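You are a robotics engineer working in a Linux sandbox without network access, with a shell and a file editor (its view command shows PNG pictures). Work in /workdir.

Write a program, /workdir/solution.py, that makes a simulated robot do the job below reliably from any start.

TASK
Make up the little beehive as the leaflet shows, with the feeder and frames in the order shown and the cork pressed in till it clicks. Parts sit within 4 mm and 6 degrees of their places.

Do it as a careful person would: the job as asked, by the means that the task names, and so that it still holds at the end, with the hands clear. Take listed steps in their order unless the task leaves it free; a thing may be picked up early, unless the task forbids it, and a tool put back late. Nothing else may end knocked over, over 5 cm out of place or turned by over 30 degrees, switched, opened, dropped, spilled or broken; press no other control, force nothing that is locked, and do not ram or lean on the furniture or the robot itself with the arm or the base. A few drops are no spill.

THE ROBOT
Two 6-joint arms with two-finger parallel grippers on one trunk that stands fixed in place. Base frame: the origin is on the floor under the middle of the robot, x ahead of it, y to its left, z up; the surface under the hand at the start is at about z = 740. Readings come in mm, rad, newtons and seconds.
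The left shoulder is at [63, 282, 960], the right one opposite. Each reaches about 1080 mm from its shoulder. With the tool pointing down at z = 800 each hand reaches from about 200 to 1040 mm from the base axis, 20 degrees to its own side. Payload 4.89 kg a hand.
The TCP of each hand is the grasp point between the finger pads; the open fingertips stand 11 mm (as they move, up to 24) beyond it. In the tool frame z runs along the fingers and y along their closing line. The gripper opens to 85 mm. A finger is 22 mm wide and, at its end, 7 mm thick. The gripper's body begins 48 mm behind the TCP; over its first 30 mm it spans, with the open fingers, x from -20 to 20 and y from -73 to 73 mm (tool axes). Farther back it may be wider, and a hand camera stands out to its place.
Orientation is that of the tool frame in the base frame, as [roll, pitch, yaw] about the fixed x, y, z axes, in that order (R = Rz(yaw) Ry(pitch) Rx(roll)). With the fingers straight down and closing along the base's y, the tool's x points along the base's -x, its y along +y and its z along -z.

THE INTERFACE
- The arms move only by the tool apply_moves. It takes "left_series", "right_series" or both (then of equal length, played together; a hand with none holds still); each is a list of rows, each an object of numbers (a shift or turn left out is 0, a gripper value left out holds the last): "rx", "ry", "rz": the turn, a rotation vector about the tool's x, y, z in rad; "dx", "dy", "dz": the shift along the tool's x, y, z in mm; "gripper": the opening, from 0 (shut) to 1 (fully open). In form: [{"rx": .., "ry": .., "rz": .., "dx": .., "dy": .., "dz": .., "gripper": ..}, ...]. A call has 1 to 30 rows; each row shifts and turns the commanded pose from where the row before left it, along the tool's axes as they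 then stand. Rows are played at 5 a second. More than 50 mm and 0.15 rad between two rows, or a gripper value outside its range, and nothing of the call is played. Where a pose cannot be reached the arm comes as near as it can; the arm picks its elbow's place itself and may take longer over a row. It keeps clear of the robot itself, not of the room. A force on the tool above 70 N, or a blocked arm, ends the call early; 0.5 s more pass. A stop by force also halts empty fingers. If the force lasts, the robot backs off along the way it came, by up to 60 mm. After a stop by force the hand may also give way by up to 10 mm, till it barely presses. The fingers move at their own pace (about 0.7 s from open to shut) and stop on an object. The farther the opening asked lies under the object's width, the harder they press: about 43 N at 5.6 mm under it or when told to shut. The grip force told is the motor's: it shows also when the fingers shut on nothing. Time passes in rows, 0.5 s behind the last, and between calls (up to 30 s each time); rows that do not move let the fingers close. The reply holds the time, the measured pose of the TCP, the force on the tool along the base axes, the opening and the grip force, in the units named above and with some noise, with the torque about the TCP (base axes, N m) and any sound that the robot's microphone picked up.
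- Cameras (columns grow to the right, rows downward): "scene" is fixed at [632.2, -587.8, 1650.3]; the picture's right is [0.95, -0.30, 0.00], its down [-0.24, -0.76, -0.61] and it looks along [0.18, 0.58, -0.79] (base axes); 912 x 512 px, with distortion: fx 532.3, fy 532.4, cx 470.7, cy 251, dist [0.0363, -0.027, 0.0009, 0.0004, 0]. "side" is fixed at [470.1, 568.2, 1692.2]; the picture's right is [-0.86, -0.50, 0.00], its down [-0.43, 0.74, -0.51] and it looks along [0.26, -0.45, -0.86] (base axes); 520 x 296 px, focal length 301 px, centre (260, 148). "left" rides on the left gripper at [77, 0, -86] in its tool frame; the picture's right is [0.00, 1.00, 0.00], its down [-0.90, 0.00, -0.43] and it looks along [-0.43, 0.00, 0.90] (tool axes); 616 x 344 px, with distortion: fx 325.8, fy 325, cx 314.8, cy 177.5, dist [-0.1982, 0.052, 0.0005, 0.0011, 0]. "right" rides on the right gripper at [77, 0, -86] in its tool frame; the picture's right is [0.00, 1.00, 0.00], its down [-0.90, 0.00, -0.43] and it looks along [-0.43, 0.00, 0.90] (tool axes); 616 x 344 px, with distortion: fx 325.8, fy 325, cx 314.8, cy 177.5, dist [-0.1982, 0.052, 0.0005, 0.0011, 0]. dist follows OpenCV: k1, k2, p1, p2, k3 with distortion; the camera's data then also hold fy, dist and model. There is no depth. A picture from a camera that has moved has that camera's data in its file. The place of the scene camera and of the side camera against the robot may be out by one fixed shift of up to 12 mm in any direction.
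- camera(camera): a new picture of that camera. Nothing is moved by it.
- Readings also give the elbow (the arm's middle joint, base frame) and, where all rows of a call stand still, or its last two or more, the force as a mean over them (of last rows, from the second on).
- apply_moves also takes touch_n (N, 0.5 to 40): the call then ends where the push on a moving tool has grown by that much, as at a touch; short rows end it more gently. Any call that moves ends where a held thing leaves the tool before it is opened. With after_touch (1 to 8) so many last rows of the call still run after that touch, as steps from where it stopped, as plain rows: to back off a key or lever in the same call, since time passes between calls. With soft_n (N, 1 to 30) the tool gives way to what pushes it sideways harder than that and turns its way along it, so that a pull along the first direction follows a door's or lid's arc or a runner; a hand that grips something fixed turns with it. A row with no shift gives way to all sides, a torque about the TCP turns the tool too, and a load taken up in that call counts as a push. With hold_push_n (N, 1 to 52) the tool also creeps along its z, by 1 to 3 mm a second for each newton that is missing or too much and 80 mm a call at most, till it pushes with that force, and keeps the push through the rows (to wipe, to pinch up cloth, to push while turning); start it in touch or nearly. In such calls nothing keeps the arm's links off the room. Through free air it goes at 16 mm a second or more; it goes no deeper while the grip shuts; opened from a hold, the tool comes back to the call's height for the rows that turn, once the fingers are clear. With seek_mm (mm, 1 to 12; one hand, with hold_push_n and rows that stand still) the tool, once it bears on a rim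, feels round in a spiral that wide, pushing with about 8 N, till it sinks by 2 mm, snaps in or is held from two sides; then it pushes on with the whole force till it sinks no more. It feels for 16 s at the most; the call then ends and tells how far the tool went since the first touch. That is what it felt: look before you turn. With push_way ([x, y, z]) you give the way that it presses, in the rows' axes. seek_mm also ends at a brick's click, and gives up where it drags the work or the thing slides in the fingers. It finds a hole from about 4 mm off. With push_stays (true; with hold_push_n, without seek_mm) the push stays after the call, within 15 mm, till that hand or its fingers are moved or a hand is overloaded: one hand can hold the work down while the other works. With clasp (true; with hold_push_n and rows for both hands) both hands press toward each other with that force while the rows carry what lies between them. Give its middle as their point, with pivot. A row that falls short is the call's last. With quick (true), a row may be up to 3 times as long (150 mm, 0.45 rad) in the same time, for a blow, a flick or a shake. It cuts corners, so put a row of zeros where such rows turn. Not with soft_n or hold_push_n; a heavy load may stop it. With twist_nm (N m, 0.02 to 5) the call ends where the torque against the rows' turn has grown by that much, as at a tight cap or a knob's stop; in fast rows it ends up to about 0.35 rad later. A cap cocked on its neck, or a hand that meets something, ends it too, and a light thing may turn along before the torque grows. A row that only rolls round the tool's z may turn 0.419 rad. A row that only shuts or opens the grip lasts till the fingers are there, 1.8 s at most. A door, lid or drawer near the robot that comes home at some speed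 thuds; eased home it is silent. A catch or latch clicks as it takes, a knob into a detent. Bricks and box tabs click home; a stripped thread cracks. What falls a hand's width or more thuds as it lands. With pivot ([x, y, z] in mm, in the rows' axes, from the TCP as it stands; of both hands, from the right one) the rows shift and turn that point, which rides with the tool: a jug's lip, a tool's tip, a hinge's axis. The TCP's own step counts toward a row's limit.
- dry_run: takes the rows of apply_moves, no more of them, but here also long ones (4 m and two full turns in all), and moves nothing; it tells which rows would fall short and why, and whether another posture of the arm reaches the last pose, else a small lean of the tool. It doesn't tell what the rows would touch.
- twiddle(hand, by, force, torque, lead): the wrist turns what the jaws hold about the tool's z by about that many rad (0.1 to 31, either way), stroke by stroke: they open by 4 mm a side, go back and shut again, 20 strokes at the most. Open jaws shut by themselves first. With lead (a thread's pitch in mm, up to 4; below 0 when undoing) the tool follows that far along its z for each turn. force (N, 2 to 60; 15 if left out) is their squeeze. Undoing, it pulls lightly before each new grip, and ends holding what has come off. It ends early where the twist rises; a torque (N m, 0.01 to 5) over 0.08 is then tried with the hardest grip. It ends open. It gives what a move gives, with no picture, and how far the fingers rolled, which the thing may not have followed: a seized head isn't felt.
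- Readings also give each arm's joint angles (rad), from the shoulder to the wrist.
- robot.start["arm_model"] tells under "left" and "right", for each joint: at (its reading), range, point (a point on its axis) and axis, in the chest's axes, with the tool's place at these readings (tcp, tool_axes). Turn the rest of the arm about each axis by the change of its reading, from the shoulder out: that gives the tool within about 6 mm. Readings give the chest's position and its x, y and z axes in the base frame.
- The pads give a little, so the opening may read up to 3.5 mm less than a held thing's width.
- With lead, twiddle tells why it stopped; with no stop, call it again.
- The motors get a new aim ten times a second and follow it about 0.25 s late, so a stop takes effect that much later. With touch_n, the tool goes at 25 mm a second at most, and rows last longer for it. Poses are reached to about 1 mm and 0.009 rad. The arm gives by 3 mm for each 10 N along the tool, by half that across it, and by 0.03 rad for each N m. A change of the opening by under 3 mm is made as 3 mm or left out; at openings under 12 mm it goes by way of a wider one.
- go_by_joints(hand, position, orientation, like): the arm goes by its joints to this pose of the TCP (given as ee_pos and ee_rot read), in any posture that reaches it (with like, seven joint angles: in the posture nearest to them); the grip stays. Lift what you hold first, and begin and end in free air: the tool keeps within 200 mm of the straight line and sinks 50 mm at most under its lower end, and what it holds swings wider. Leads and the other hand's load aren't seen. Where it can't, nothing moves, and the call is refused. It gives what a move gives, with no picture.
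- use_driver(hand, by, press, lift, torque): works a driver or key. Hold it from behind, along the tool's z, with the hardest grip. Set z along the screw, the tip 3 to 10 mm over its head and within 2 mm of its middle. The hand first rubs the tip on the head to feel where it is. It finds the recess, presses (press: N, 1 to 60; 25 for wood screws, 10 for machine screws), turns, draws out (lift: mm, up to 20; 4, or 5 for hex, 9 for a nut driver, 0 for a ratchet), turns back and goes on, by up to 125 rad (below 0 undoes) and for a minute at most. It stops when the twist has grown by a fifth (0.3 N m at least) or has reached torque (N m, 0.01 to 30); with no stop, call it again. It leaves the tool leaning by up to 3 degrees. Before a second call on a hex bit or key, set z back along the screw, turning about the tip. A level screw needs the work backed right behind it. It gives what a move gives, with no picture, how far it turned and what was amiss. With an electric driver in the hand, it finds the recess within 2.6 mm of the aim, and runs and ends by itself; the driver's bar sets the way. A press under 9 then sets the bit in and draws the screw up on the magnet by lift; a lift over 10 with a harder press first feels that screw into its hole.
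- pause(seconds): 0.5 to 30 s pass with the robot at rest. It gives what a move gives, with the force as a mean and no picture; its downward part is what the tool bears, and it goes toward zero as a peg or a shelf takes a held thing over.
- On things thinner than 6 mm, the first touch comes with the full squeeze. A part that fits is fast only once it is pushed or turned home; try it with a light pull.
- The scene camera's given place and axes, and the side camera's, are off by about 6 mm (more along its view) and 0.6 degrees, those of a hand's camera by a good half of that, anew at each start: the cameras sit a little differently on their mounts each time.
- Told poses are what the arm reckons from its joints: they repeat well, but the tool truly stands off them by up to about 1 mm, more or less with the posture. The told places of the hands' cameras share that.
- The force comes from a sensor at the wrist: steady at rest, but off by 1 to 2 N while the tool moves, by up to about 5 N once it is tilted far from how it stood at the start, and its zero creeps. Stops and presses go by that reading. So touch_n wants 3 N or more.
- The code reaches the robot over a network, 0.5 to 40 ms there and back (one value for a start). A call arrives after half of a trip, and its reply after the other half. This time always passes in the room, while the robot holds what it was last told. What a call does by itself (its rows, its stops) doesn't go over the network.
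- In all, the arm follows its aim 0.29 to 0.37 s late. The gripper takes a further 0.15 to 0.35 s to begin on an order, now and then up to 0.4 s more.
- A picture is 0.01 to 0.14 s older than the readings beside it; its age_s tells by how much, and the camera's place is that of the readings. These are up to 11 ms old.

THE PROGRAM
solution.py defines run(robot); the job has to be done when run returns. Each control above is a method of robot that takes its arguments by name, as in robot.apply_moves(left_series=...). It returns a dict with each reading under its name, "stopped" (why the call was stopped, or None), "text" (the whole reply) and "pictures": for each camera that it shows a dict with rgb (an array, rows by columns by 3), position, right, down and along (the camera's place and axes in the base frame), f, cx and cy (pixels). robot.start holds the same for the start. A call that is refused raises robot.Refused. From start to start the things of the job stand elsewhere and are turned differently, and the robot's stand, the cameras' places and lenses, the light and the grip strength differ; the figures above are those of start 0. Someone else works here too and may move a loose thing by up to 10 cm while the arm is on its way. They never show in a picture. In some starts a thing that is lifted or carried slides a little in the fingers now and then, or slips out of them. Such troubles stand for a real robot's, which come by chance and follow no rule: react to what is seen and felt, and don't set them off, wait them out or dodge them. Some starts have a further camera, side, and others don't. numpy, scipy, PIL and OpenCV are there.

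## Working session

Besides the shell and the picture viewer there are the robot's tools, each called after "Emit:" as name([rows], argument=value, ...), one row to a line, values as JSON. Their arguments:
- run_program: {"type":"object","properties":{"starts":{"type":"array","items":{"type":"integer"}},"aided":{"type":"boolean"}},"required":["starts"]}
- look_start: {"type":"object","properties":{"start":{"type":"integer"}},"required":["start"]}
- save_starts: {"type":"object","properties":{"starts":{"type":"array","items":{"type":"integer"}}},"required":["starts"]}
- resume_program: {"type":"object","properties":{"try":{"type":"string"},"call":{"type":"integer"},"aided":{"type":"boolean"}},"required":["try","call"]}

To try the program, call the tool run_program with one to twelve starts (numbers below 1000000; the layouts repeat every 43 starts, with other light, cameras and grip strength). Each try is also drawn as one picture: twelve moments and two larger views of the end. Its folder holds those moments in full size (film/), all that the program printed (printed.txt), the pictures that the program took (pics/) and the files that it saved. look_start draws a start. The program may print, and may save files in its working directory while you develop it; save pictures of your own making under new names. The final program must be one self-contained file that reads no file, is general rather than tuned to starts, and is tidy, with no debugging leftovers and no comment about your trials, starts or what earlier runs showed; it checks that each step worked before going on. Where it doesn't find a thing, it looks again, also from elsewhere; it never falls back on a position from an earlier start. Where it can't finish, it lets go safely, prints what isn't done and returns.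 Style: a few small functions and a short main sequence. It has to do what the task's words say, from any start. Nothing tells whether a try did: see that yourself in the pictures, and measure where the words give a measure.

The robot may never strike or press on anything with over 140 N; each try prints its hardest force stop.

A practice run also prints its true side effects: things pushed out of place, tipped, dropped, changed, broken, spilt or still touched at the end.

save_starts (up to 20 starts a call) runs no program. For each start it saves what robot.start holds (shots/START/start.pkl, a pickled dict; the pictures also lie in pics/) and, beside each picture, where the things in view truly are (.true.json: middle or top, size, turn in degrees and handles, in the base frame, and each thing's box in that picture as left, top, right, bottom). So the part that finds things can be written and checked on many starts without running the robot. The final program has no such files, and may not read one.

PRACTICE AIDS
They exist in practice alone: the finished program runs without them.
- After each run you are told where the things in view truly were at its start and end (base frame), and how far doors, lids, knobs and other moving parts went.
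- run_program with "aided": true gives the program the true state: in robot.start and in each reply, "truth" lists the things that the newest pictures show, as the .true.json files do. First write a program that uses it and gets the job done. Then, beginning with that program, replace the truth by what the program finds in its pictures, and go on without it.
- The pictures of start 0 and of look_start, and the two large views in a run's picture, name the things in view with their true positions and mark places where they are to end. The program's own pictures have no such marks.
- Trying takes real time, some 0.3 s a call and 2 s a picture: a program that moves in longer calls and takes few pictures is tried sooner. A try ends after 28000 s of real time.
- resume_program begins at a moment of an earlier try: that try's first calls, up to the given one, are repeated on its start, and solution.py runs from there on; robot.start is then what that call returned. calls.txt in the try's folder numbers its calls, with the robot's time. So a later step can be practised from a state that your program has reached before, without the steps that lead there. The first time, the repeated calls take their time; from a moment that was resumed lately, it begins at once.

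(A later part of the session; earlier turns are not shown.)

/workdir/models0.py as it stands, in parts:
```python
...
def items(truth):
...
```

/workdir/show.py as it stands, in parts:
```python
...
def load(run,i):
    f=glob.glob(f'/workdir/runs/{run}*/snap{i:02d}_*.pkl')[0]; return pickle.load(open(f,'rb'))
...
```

View /workdir/start0/pics/000_scene.png

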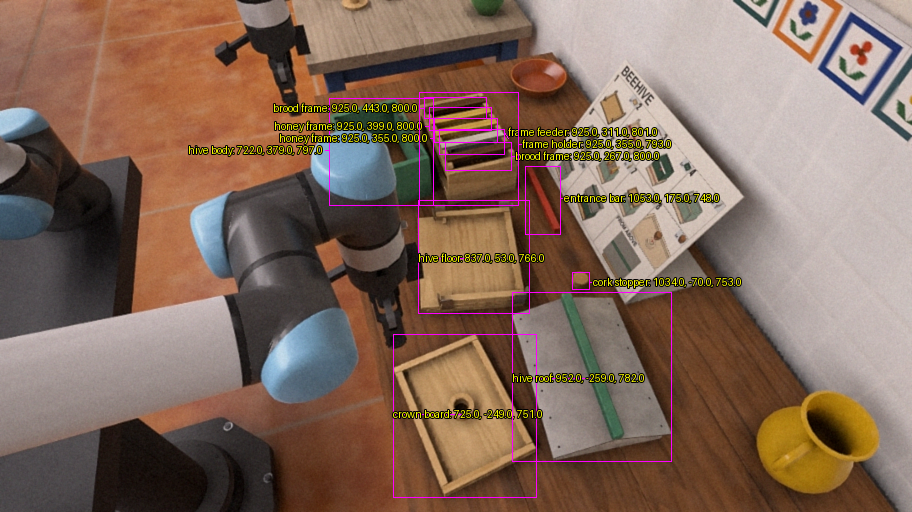

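```bash
cd /workdir; ls runs runs/007* runs/008*; head -c 5000 runs/007*/printed.txt; echo ------; cat runs/008*/printed.txt | head -60; head -20 runs/008*/calls.txt | cut -c1-250; python -c "
import pickle
s=pickle.load(open('shots/0/start.pkl','rb')); print({k:(v if k not in ('pictures','text','arm_model','truth') else '..') for k,v in s.items()})"
```

```text
runs:
002_start1
005_start0
006_start18
007_start18
008_start18
009_start0
009_start12
009_start19
009_start2
009_start26
009_start27
009_start36
009_start38
009_start41
009_start5
009_start60
009_start9

runs/007_start18:
calls.txt
film
film.png
pics
printed.txt
snap00_right.pkl
snap01_right.pkl
snap02_right.pkl
snap03_right.pkl
snap04_left.pkl
snap05_left.pkl
snap06_left.pkl
snap07_left.pkl
snap08_left.pkl
snap09_left.pkl
snap10_right.pkl
snap11_right.pkl
snap12_left.pkl
snap13_left.pkl
snap14_left.pkl
snap15_left.pkl
snap16_left.pkl
snap17_left.pkl
snap18_right.pkl
snap19_right.pkl
snap20_left.pkl
snap21_left.pkl
snap22_left.pkl
snap23_right.pkl
snap24_right.pkl
snap25_right.pkl
snap26_right.pkl
snap27_right.pkl
snap28_right.pkl
snap29_right.pkl
solution.py

runs/008_start18:
calls.txt
film
film.png
pics
printed.txt
snap00_left.pkl
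snap01_right.pkl
snap02_right.pkl
snap03_right.pkl
snap04_left.pkl
snap05_left.pkl
snap06_left.pkl
snap07_left.pkl
snap08_right.pkl
snap09_scene.pkl
snap10_side.pkl
solution.py
left to [ 450.  500. 1100.] err [ 0.  -0.1  0. ] 0.15 m346 F [0.1, -0.1, -0.4] T [0.02, 0.03, 0.01] o 85.3 t 1.7 
right to [ 700. -120.  780.] err [-1.5 -1.3 13.3] 2.46 m219 F [-12.5, -4.2, 29.6] T [-1.48, -0.2, -0.56] o 86.8 t 3.8 
STOP stopped in row 1 (right hand): the force on the tool changed by as much as was asked; the commanded pose now lies on the row's line, as far along as the tool got
right to [ 700. -120.  740.] err [-0.7 -1.3 52.2] 4.06 m222 F [-0.6, 0.7, 3.3] T [-0.06, 0.03, -0.03] o 86.1 t 4.8 
rest [-1.3, 0.3, 3.5] [-0.07, -0.02, -0.04] [699.1, -121.0, 792.8] [-3.089, 0.016, 3.122]
right to [ 700. -120.  775.] err [ 0.5 -0.3 -1.2] 0.41 m220 F [0.0, 0.0, -0.7] T [0.0, 0.02, 0.01] o 60.8 t 7.9 
grip 60.3 0.0 [-0.1, -0.2, -0.8]
STOP stopped in row 1 (right hand): the force on the tool changed by as much as was asked; the commanded pose now lies on the row's line, as far along as the tool got
right to [ 700. -120.  740.] err [ 0.7  0.4 30.4] 0.33 m222 F [-1.0, 0.4, 0.2] T [-0.04, -0.09, -0.01] o 60.3 t 9.9 
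rest [-0.4, 0.3, 0.3] [-0.01, -0.03, 0.01] [700.7, -119.8, 770.7] [3.135, 0.0, -3.14]
right to [ 700. -120.  775.] err [-0.7 -0.3  0.1] 0.3 m220 F [0.4, -0.4, -0.7] T [0.04, 0.04, -0.02] o 30.4 t 13.0 
grip 30.4 0.0 [0.2, -0.5, -0.9]
STOP stopped in row 1 (right hand): the force on the tool changed by as much as was asked; the commanded pose now lies on the row's line, as far along as the tool got
right to [ 700. -120.  740.] err [-0.4  0.1 23.6] 0.3 m222 F [-0.3, -1.3, 1.4] T [0.1, -0.01, 0.03] o 30.4 t 15.3 
rest [0.1, -1.0, 0.0] [0.13, 0.01, 0.01] [699.6, -119.9, 763.6] [3.142, -0.005, -3.14]
right to [ 700. -120.  775.] err [ 0.1 -0.3  0.1] 0.42 m220 F [-0.2, -0.8, -0.2] T [0.12, -0.01, -0.01] o 0.0 t 18.4 
grip 0.0 28.1 [0.1, -0.5, -0.2]
STOP stopped in row 1 (right hand): the force on the tool changed by as much as was asked; the commanded pose now lies on the row's line, as far along as the tool got
right to [ 700. -120.  740.] err [ 0.1 -0.4 24.1] 0.31 m222 F [0.6, -0.4, 0.8] T [0.06, 0.06, 0.03] o 0.0 t 20.7 
rest [0.1, -0.4, 0.8] [0.04, 0.04, 0.03] [700.0, -120.4, 764.1] [3.14, 0.005, -3.14]
t: 22.2
left_ee_pos: [449.6, 499.6, 1099.9]
left_ee_rot: [3.141, 0.0, 3.141]
left_ft_force: [0.4, 0.0, -0.4]
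left_mean force: [0.24, 0.01, -0.36]
left_torque: [0.0, 0.07, 0.01]
left_opening: 85.3
left_finger_force: 0.0
left_joint angles: [-0.545, -0.278, 0.0, 1.916, 1.639, 1.571, -0.545]
left_elbow: [-35.9, 353.8, 1369.1]
right_ee_pos: [700.0, -120.4, 764.1]
right_ee_rot: [3.14, 0.005, -3.14]
right_ft_force: [0.1, -0.4, 0.8]
right_mean force: [0.16, -0.48, 0.52]
right_torque: [0.04, 0.04, 0.03]
right_opening: 0.0
right_finger_force: 27.7
right_joint angles: [0.248, 0.775, 0.0, 1.515, 2.295, 1.571, 0.244]
right_elbow: [347.0, -340.2, 1264.0]
chest position: [0.0, 0.1, 959.9]
chest axes: [[1.0, 0.0, 0.0], [0.0, 1.0, 0.0], [0.0, 0.0, 1.0]]
right to [ 700. -120.  900.] err [ 0.5  0.1 -0.1] 0.45 m195 F [0.1, -0.6, -0.9] T [0.06, 0.01, -0.02] o 34.8 t 23.7 
right to [844.  34. 867.] err [-0.4  1.1  0. ] 0.26 m7 F [-0.1, -0.5, -0.3] T [0.07, -0.04, 0.01] o 34.8 t 26.9 
right to [844.  34. 767.] err [-0.2 -0.6  0. ] 0.24 m19 F [0.0, -0.3, -0.2] T [0.03, 0.01, 0.01] o 34.8 t 28.2 
grip 14.0 38.4 [-0.1, -0.5, -0.1]
right to [844.  34. 887.] err [-0.6  0.1  0. ] 0.21 m3 F [-0.2, -0.2, -1.7] T [0.0, -0.03, -0.03] o 14.0 t 30.9 
rest [-0.1, -0.3, -1.6] [0.03, -0.02, -0.02] [843.2, 34.0, 887.1] [-3.137, 0.0, -1.627]
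right to [491.  -2. 890.] err [-0.6 -0.2 -0.3] 0.19 m302 F [0.8, -0.2, 0.0] T [0.02, 0.12, -0.01] o 14.0 t 34.8 
right to [491.  -2. 815.] err [ 0.5  0.9 -0.6] 0.42 m322 F [0.0, -0.8, -0.2] T [0.13, 0.0, -0.01] o 14.0 t 35.9 
STOP stopped in row 1 (right hand): the force on the tool changed by as much as was asked; the commanded pose now lies on the row's line, as far along as the tool got
right to [491.  -2. 785.] err [ 0.4  0.6 16.1] 0.41 m327 F [0.5, -0.4, -1.0] T [0.02, 0.07, 0.01] o 14.0 t 37.5 
rest [-0.3, 0.3, -0.5] [-0.06, -0.03, 0.0] [491.9, -1.6, 801.6] [-3.137, 0.0, -1.487]
grip 30.4 0.0 [-0.2, -0.1, -0.4]
right to [491.  -2. 890.] err [ 0.1 -0.2 -0.1] 0.34 m302 F [-0.4, -0.2, -0.7] T [0.01, -0.05, -0.02] o 30.4 t 41.3 
[('hive floor', [550.0, 2.0, 766.0], -85.0, 0, [740.0, 792.0]), ('entrance bar', [492.0, -2.0, 780.0], 95.0, 5, [764.0, 795.0])]
right to [ 450. -300. 1100.] err [0.1 0.3 0.6] 0.17 m340 F [0.6, 0.1, -0.4] T [-0.06, 0.1, 0.01] o 30.4 t 44.6 
left to [477. 349. 946.] err [-0.5 -0.1  0.2] 0.27 m439 F [0.0, 0.2, -0.1] T [-0.03, 0.0, 0.01] o 45.2 t 47.9 
rest [0.4, 0.4, -0.1] [-0.06, 0.05, 0.01] [476.6, 349.7, 946.4] [-3.138, -0.004, 1.555]
left to [477. 349. 846.] err [ 0.9 -0.1  0.3] 0.4 m489 F [0.2, 0.1, 0.2] T [-0.02, 0.02, 0.01] o 45.2 t 50.7 
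grip 14.0 37.2 [0.9, -0.2, 0.6]
left to [477. 349. 921.] err [-0.3 -0.2 -0.7] 0.53 m453 F [0.0, -0.1, -5.3] T [0.03, 0.32, 0.0] o 14.0 t 54.0 
rest [0.1, -0.2, -5.3] [0.03, 0.34, -0.01] [476.9, 349.3, 920.4] [-3.134, 0.002, 1.548]------
left to [ 450.  500. 1100.] err [-0.3 -0.1 -0.3] 0.15 m346 F [0.0, -0.2, -0.5] T [0.02, 0.01, 0.0] o 85.3 t 1.7 
right to [ 600. -200.  950.] err [ 0.3 -0.3 -0.6] 0.15 m295 F [-0.4, -0.1, -0.5] T [-0.01, -0.07, 0.02] o 85.3 t 3.0 
{} 1 {} [600.1, -200.0, 949.7] [-3.141, 0.0, 3.142] [-0.5, 0.0, -0.5] 3.9 ([], [])
{} 1 {} [600.1, -200.0, 949.7] [-3.141, 0.0, 3.142] [-0.2, 0.0, -0.3] 4.8 ([], [])
{} 1 {} [600.1, -200.0, 949.7] [-3.141, 0.0, 3.142] [-0.4, -0.3, -0.4] 5.6 ([], [])
[600.1, -200.0, 949.7] [-3.141, 0.0, 3.142]
{'dx': 1} 1 {} [598.8, -200.1, 949.7] [-3.141, 0.0, 3.142] [-0.3, -0.2, -0.2] 9.0 ([], [])
{'dx': 1} 1 {} [597.7, -199.6, 949.7] [-3.141, 0.0, 3.142] [0.0, 0.0, -0.2] 9.9 ([], [])
{'dx': 1} 1 {} [597.4, -200.4, 949.8] [-3.141, 0.0, 3.142] [0.2, -0.2, -0.6] 10.8 ([], [])
{'dx': -1} 1 {} [597.4, -200.3, 949.8] [-3.141, 0.0, 3.142] [0.5, -0.3, -0.6] 11.6 ([], [])
{'dx': -1} 1 {} [598.5, -200.2, 949.7] [-3.141, 0.0, 3.142] [0.3, -0.8, -0.3] 12.5 ([], [])
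{'dx': -1} 1 {} [600.2, -200.0, 949.7] [-3.141, 0.0, 3.142] [0.0, -0.1, -0.1] 13.4 ([], [])
{'dx': 0.4} 1 {} [600.2, -200.1, 949.8] [-3.141, 0.0, 3.142] [0.5, 0.2, -0.4] 14.3 ([], [])
{'dx': 0.4} 1 {} [599.0, -200.0, 949.7] [-3.141, 0.0, 3.142] [0.4, -0.1, -0.3] 15.2 ([], [])
{'dx': -0.4} 1 {} [599.0, -200.0, 949.6] [-3.141, 0.0, 3.142] [0.4, -0.5, -0.3] 16.0 ([], [])
{'dx': -0.4} 1 {} [599.7, -200.7, 949.7] [-3.141, 0.0, 3.142] [0.1, -0.1, -0.2] 16.9 ([], [])
{'dx': 20} 1 {} [579.5, -200.1, 949.7] [-3.141, 0.002, 3.142] [0.7, -0.6, -0.2] 17.8 ([], [])
{'dx': -20} 1 {} [599.8, -199.9, 949.7] [-3.141, -0.002, 3.142] [-0.1, 0.0, -0.3] 18.7 ([], [])
{'dx': 20} 1 {} [580.0, -200.1, 949.6] [-3.141, 0.002, 3.142] [0.2, -0.7, -0.3] 19.5 ([], [])
{'dx': -20} 1 {} [600.1, -200.2, 949.9] [-3.141, -0.002, 3.142] [-0.5, -0.4, 0.1] 20.4 ([], [])
{'dx': 20} 4 {} [580.3, -200.1, 950.0] [-3.141, 0.0, 3.142] [0.7, -0.4, -0.3] 21.9 ([], [])
{'dx': -20} 4 {} [600.1, -200.3, 950.2] [-3.141, 0.0, 3.142] [-0.1, -0.2, -0.4] 23.4 ([], [])
{'dx': 20} 4 {} [579.7, -200.0, 950.2] [-3.141, 0.0, 3.142] [1.0, -0.6, -0.9] 24.9 ([], [])
{'dx': -20} 4 {} [600.1, -200.0, 950.0] [-3.141, 0.0, 3.142] [0.0, 0.0, 0.0] 26.3 ([], [])
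right to [780.  -7. 979.] err [-0.2  0.  -1. ] 0.15 m52 F [0.0, -0.8, -0.9] T [0.09, -0.02, 0.01] o 55.1 t 28.2 
right to [780.  -7. 779.] err [0.8 0.1 0.6] 0.04 m95 F [0.2, -0.3, -0.3] T [0.03, 0.03, 0.0] o 55.1 t 29.9 
grip 31.7 38.1 [-0.3, -0.5, -0.2]
right to [780.  -7. 979.] err [-0.5 -0.2  0.5] 0.04 m52 F [0.5, 0.0, -0.8] T [-0.03, 0.08, -0.02] o 31.7 t 33.0 
right to [ 600. -100.  950.] err [-0.6 -0.2 -1.7] 0.09 m253 F [0.5, -0.2, 0.1] T [0.02, 0.08, -0.01] o 31.7 t 34.7 
left to [600.  20. 985.] err [0.9 0.1 1. ] 0.33 m363 F [-1.8, -0.7, -0.9] T [-0.14, -0.05, 0.29] o 85.3 t 39.0 
left to [ 450.  500. 1100.] err [-2.2  1.1 -3.3] 0.55 m346 F [0.1, -0.3, 0.1] T [0.04, 0.0, -0.01] o 85.3 t 43.3 
right to [ 524. -309.  888.] err [ 0.2 -0.2 -0.4] 0.09 m420 F [0.4, -0.1, 0.0] T [-0.02, 0.06, 0.0] o 31.7 t 45.2 
right to [ 524. -309.  808.] err [0.1 0.3 0.2] 0.04 m447 F [0.5, 0.0, -0.3] T [-0.01, 0.06, -0.02] o 31.7 t 46.2 
{'dz': 2} 3 {} [524.4, -308.0, 805.6] [-3.141, 0.0, 3.142] [0.7, -0.7, 0.3] 47.5 ([], [])
{'dz': 2} 3 {} [524.5, -308.1, 804.2] [-3.141, 0.0, 3.142] [0.0, -0.7, -0.3] 48.8 ([], [])
{'dz': 2} 3 {} [524.4, -308.0, 802.2] [-3.141, 0.0, 3.142] [0.3, -0.4, 0.2] 50.1 ([], [])
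{'dz': 2} 3 {} [524.5, -308.1, 800.1] [-3.141, 0.0, 3.142] [0.0, -0.4, -0.2] 51.4 ([], [])
{'dz': 2} 3 {} [524.6, -308.3, 798.1] [-3.141, 0.0, 3.142] [-0.3, -0.6, 0.4] 52.6 ([], [])
{'dz': 2} 3 {} [524.1, -308.2, 795.9] [-3.141, 0.0, 3.142] [-0.1, -0.4, -0.5] 53.9 ([], [])
{'dz': 2} 3 {} [524.3, -308.2, 793.9] [-3.141, 0.0, 3.142] [0.4, -0.4, 0.0] 55.2 ([], [])
{'dz': 2} 3 {} [524.1, -308.0, 792.1] [-3.141, 0.0, 3.142] [0.3, -0.9, -0.1] 56.5 ([], [])
{'dz': 2} 3 {} [524.3, -308.1, 791.5] [-3.141, 0.002, 3.142] [-0.6, -1.2, 3.8] 57.8 ([], [])
{'dz': 2} 3 {} [524.4, -308.2, 791.4] [-3.141, 0.002, 3.142] [-1.7, -1.4, 7.4] 59.0 ([], [])
{'dz': 2} 3 {} [524.2, -308.3, 790.3] [-3.141, 0.0, 3.142] [-3.2, -1.4, 10.7] 60.3 (['heard: snap'], ['heard'])
{'dz': 2} 3 {} [524.2, -308.3, 790.2] [-3.141, 0.002, 3.142] [-3.9, -1.3, 16.1] 61.6 ([], [])
{'dz': 2} 3 {} [524.2, -308.3, 790.2] [-3.141, 0.002, 3.142] [-5.2, -1.5, 21.6] 62.9 ([], [])
{'dz': 2} 3 {} [524.4, -308.4, 789.6] [3.141, 0.003, -3.14] [-5.0, -1.5, 24.6] 64.1 ([], [])
[('crown board', [525.0, -309.0, 751.0], 77.0, 0, [740.0, 763.0]), ('cork stopper', [525.0, -309.0, 764.0], -52.0, 0, [751.0, 778.0])]
grip 50.4 0.1 [0.3, -0.8, 0.5]
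right to [ 524. -309.  888.] err [ 0.2  0.1 -9.4] 0.2 m420 F [-0.3, -0.9, -0.9] T [0.12, -0.04, -0.02] o 50.4 t 67.1 
right to [ 524. -309.  858.] err [ 0.4 -0.3  0.3] 0.45 m561 F [0.4, -0.8, 1.1] T [0.07, 0.08, 0.06] o 50.4 t 68.8 
[('crown board', [525.0, -309.0, 751.0], 77.0, 0, [740.0, 763.0]), ('cork stopper', [525.0, -309.0, 764.0], -52.0, 0, [751.0, 778.0])]
right to [ 600. -200. 1050.] err [-0.7  0.9  0.8] 0.53 m243 F [0.3, -0.6, -1.0] T [0.06, 0.03, 0.0] o 85.3 t 70.8 
left to [ 600.   60. 1150.] err [-0.3 -0.7  0.5] 0.43 m315 F [-0.9, -1.2, -1.3] T [-0.18, -0.03, 0.17] o 85.3 t 75.2 
right to [ 600. -200. 1050.] err [-0.7  0.4 -0.2] 0.21 m243 F [0.2, -0.5, -0.6] T [0.03, 0.01, 0.0] o 85.3 t 78.5 
right to [ 600. -200. 1050.] err [0.4 0.7 0.3] 0.18 m243 F [0.2, -0.4, -0.6] T [0.04, 0.03, 0.01] o 29.6 t 80.0 
right to [ 600. -200. 1050.] err [-0.5 -0.2  0. ] 0.18 m243 F [0.2, -0.4, -0.9] T [0.06, 0.02, 0.0] o 29.6 t 80.9 
left to [ 600.  160. 1250.] err [-1.  -0.3  0.7] 0.22 m202 F [-1.0, -2.0, -1.6] T [-0.21, -0.05, 0.15] o 85.3 t 82.4 
left to [ 450.  500. 1100.] err [ 2.2  1.3 -0.4] 0.33 m346 F [0.3, -0.3, -0.8] T [0.07, 0.03, 0.01] o 85.3 t 86.7 
right to [ 700. -200. 1050.] err [0.6 0.4 0.1] 0.36 m163 F [0.1, -0.7, -0.7] T [0.08, 0.01, 0.0] o 0.0 t 90.0 
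1 1.7 s apply_moves
2 3.0 s apply_moves
3 3.9 s apply_moves
4 4.8 s apply_moves
5 5.6 s apply_moves
6 8.1 s pause
7 9.0 s apply_moves
8 9.9 s apply_moves
9 10.8 s apply_moves
10 11.6 s apply_moves
11 12.5 s apply_moves
12 13.4 s apply_moves
13 14.3 s apply_moves
14 15.2 s apply_moves
15 16.0 s apply_moves
16 16.9 s apply_moves
17 17.8 s apply_moves
18 18.7 s apply_moves
19 19.5 s apply_moves
20 20.4 s apply_moves
{'stopped': None, 'text': '..', 't': 0.0, 'left_ee_pos': [572.7, 298.7, 1050.3], 'left_ee_rot': [3.142, 0.0, -3.141], 'left_ft_force': [0.0, 0.0, 0.0], 'left_torque': [0.0, 0.0, 0.0], 'left_opening': 85.1, 'left_finger_force': 0.0, 'left_joint angles': [-0.026, 0.066, 0.0, 1.74, 1.806, 1.571, -0.024], 'left_elbow': [88.2, 413.8, 1384.0], 'right_ee_pos': [641.5, -188.3, 1010.2], 'right_ee_rot': [3.141, -0.002, 3.14], 'right_ft_force': [0.0, 0.0, 0.0], 'right_torque': [0.0, 0.0, 0.0], 'right_opening': 85.1, 'right_finger_force': 0.1, 'right_joint angles': [0.164, 0.325, 0.0, 1.531, 1.855, 1.571, 0.166], 'right_elbow': [193.0, -391.0, 1363.0], 'chest position': [0.1, -0.0, 960.0], 'chest axes': [[1.0, -0.0002, 0.0], [0.0002, 1.0, 0.0], [0.0, 0.0, 1.0]], 'pictures': '..', 'arm_model': '..'}
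```

```bash
cd /workdir; tail -c 2500 runs/007*/printed.txt; echo; python - <<'E'
import pickle
d=pickle.load(open('runs/007_start18/snap29_right.pkl','rb'))
for t in d['truth']: print(t)
E
```

```text
08, 1.634, 1.578, -0.541] | left_elbow: [-36.1, 354.9, 1369.2] | right_ee_pos: [567.2, 4.2, 947.8] | right_ee_rot: [3.115, 0.005, 3.14] | right_ft_force: [-3.9, -6.6, 45.8] | right_mean force: [-3.44, -6.17, 43.76] | right_torque: [0.59, 0.31, 0.02] | right_opening: 31.7 | right_finger_force: 37.8 | right_joint angles: [0.485, 0.447, 0.0, 1.532, 1.995, 1.55, 0.487] | right_elbow: [218.8, -328.0, 1343.1] | right joints allow a turn about the tool's z of: [2.443, -3.491] | chest position: [-0.9, -0.2, 959.8] | chest axes: [[1.0, 0.0, 0.001], [0.0, 1.0, 0.0002], [-0.001, -0.0002, 1.0]] ['stopped', 'text', 't', 'chest position', 'chest axes', 'truth', 'pictures']
[('cork stopper', [569.0, 4.0, 925.0], -53.0, 3, [911.0, 939.0])]
grip 50.4 0.0 [0.4, -0.1, -0.1]
right to [ 566.    4. 1040.] err [ -1.3   3.  -22. ] 1.54 m182 F [0.1, -0.5, -0.6] T [0.06, 0.04, -0.02] o 50.4 t 227.8 
[('crown board', [569.0, 5.0, 912.0], 95.0, 3, [895.0, 930.0]), ('cork stopper', [569.0, 5.0, 925.0], -53.0, 3, [911.0, 940.0])]
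right to [ 747. -309.  981.] err [-0.2 -0.4  0.7] 0.36 m177 F [-0.4, -0.6, -0.3] T [0.07, -0.02, -0.01] o 45.2 t 231.2 
right to [ 747. -309.  831.] err [ 0.7 -1.1 -0.6] 0.42 m223 F [-0.6, -0.2, 0.0] T [0.01, -0.08, -0.01] o 45.2 t 232.7 
grip 17.9 38.4 [0.2, -0.7, -0.2]
right to [ 747. -309. 1046.] err [-0.7  0.7  0.1] 0.31 m148 F [0.2, 0.1, -4.9] T [-0.03, 0.03, -0.02] o 17.9 t 236.7 
rest [-0.1, -0.1, -4.6] [-0.03, 0.01, -0.02] [746.1, -308.7, 1046.0] [3.138, 0.002, 1.579]
[('hive roof', [746.0, -303.0, 998.0], -90.0, 0, [955.0, 1041.0])]
right to [ 566.    4. 1046.] err [0.5 0.5 0.8] 0.1 m179 F [0.8, -0.7, -4.4] T [0.08, 0.11, -0.01] o 17.9 t 240.7 
right to [ 566.    4. 1006.] err [ 0.7 -0.6  0.3] 0.13 m199 F [0.2, -0.2, -4.1] T [-0.01, 0.04, -0.01] o 17.9 t 243.0 
STOP stopped in row 1 (right hand): the force on the tool changed by as much as was asked; the commanded pose now lies on the row's line, as far along as the tool got
right to [566.   4. 966.] err [-0.2 -0.9 21.3] 0.56 m216 F [0.4, -0.7, -2.3] T [0.07, -0.04, 0.03] o 17.9 t 244.9 
rest [-0.3, -1.1, -2.3] [0.28, -0.12, 0.01] [565.9, 3.4, 987.6] [-3.138, -0.007, 1.658]
grip 45.5 0.1 [-0.1, -0.6, -0.6]
right to [ 566.    4. 1106.] err [ 0.4 -0.  -0.4] 0.4 m146 F [-0.2, -0.2, -0.8] T [0.02, -0.02, -0.01] o 45.5 t 248.9 
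[('hive roof', [566.0, 10.0, 939.0], -85.0, 1, [895.0, 983.0])]
right to [ 450. -300. 1100.] err [ 0.2  0.  -0.6] 0.1 m340 F [0.3, 0.3, -0.1] T [-0.06, 0.08, -0.01] o 45.5 t 252.1 

{'name': 'hive floor', 'centre': [550.0, 2.0, 766.0], 'size': [247.0, 210.0, 52.0], 'yaw': -85.0, 'tilt': 0, 'foot_top_z': [740.0, 792.0]}
{'name': 'entrance bar', 'centre': [492.0, -1.0, 772.0], 'size': [204.0, 14.0, 16.0], 'yaw': 95.0, 'tilt': 0, 'foot_top_z': [764.0, 779.0]}
{'name': 'hive body', 'centre': [566.0, 7.0, 843.0], 'size': [234.0, 164.0, 115.0], 'yaw': -85.0, 'tilt': 3, 'foot_top_z': [780.0, 907.0]}
{'name': 'frame feeder', 'centre': [560.0, 81.0, 854.0], 'size': [22.0, 148.0, 95.0], 'yaw': -85.0, 'tilt': 3, 'foot_top_z': [806.0, 902.0]}
{'name': 'honey frame', 'centre': [573.0, -69.0, 846.0], 'size': [20.0, 148.0, 97.0], 'yaw': -85.0, 'tilt': 3, 'foot_top_z': [797.0, 894.0]}
{'name': 'brood frame', 'centre': [569.0, -31.0, 848.0], 'size': [20.0, 148.0, 97.0], 'yaw': -85.0, 'tilt': 3, 'foot_top_z': [799.0, 896.0]}
{'name': 'brood frame', 'centre': [566.0, 7.0, 849.0], 'size': [20.0, 148.0, 97.0], 'yaw': -85.0, 'tilt': 3, 'foot_top_z': [800.0, 898.0]}
{'name': 'honey frame', 'centre': [562.0, 44.0, 851.0], 'size': [20.0, 148.0, 97.0], 'yaw': -85.0, 'tilt': 3, 'foot_top_z': [802.0, 900.0]}
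{'name': 'crown board', 'centre': [569.0, 8.0, 913.0], 'size': [234.0, 164.0, 23.0], 'yaw': 95.0, 'tilt': 3, 'foot_top_z': [895.0, 930.0]}
{'name': 'hive roof', 'centre': [566.0, 10.0, 939.0], 'size': [268.0, 200.0, 84.0], 'yaw': -85.0, 'tilt': 1, 'foot_top_z': [895.0, 983.0]}
{'name': 'cork stopper', 'centre': [569.0, 7.0, 925.0], 'size': [32.0, 32.0, 27.0], 'yaw': -52.0, 'tilt': 3, 'foot_top_z': [911.0, 940.0]}
```

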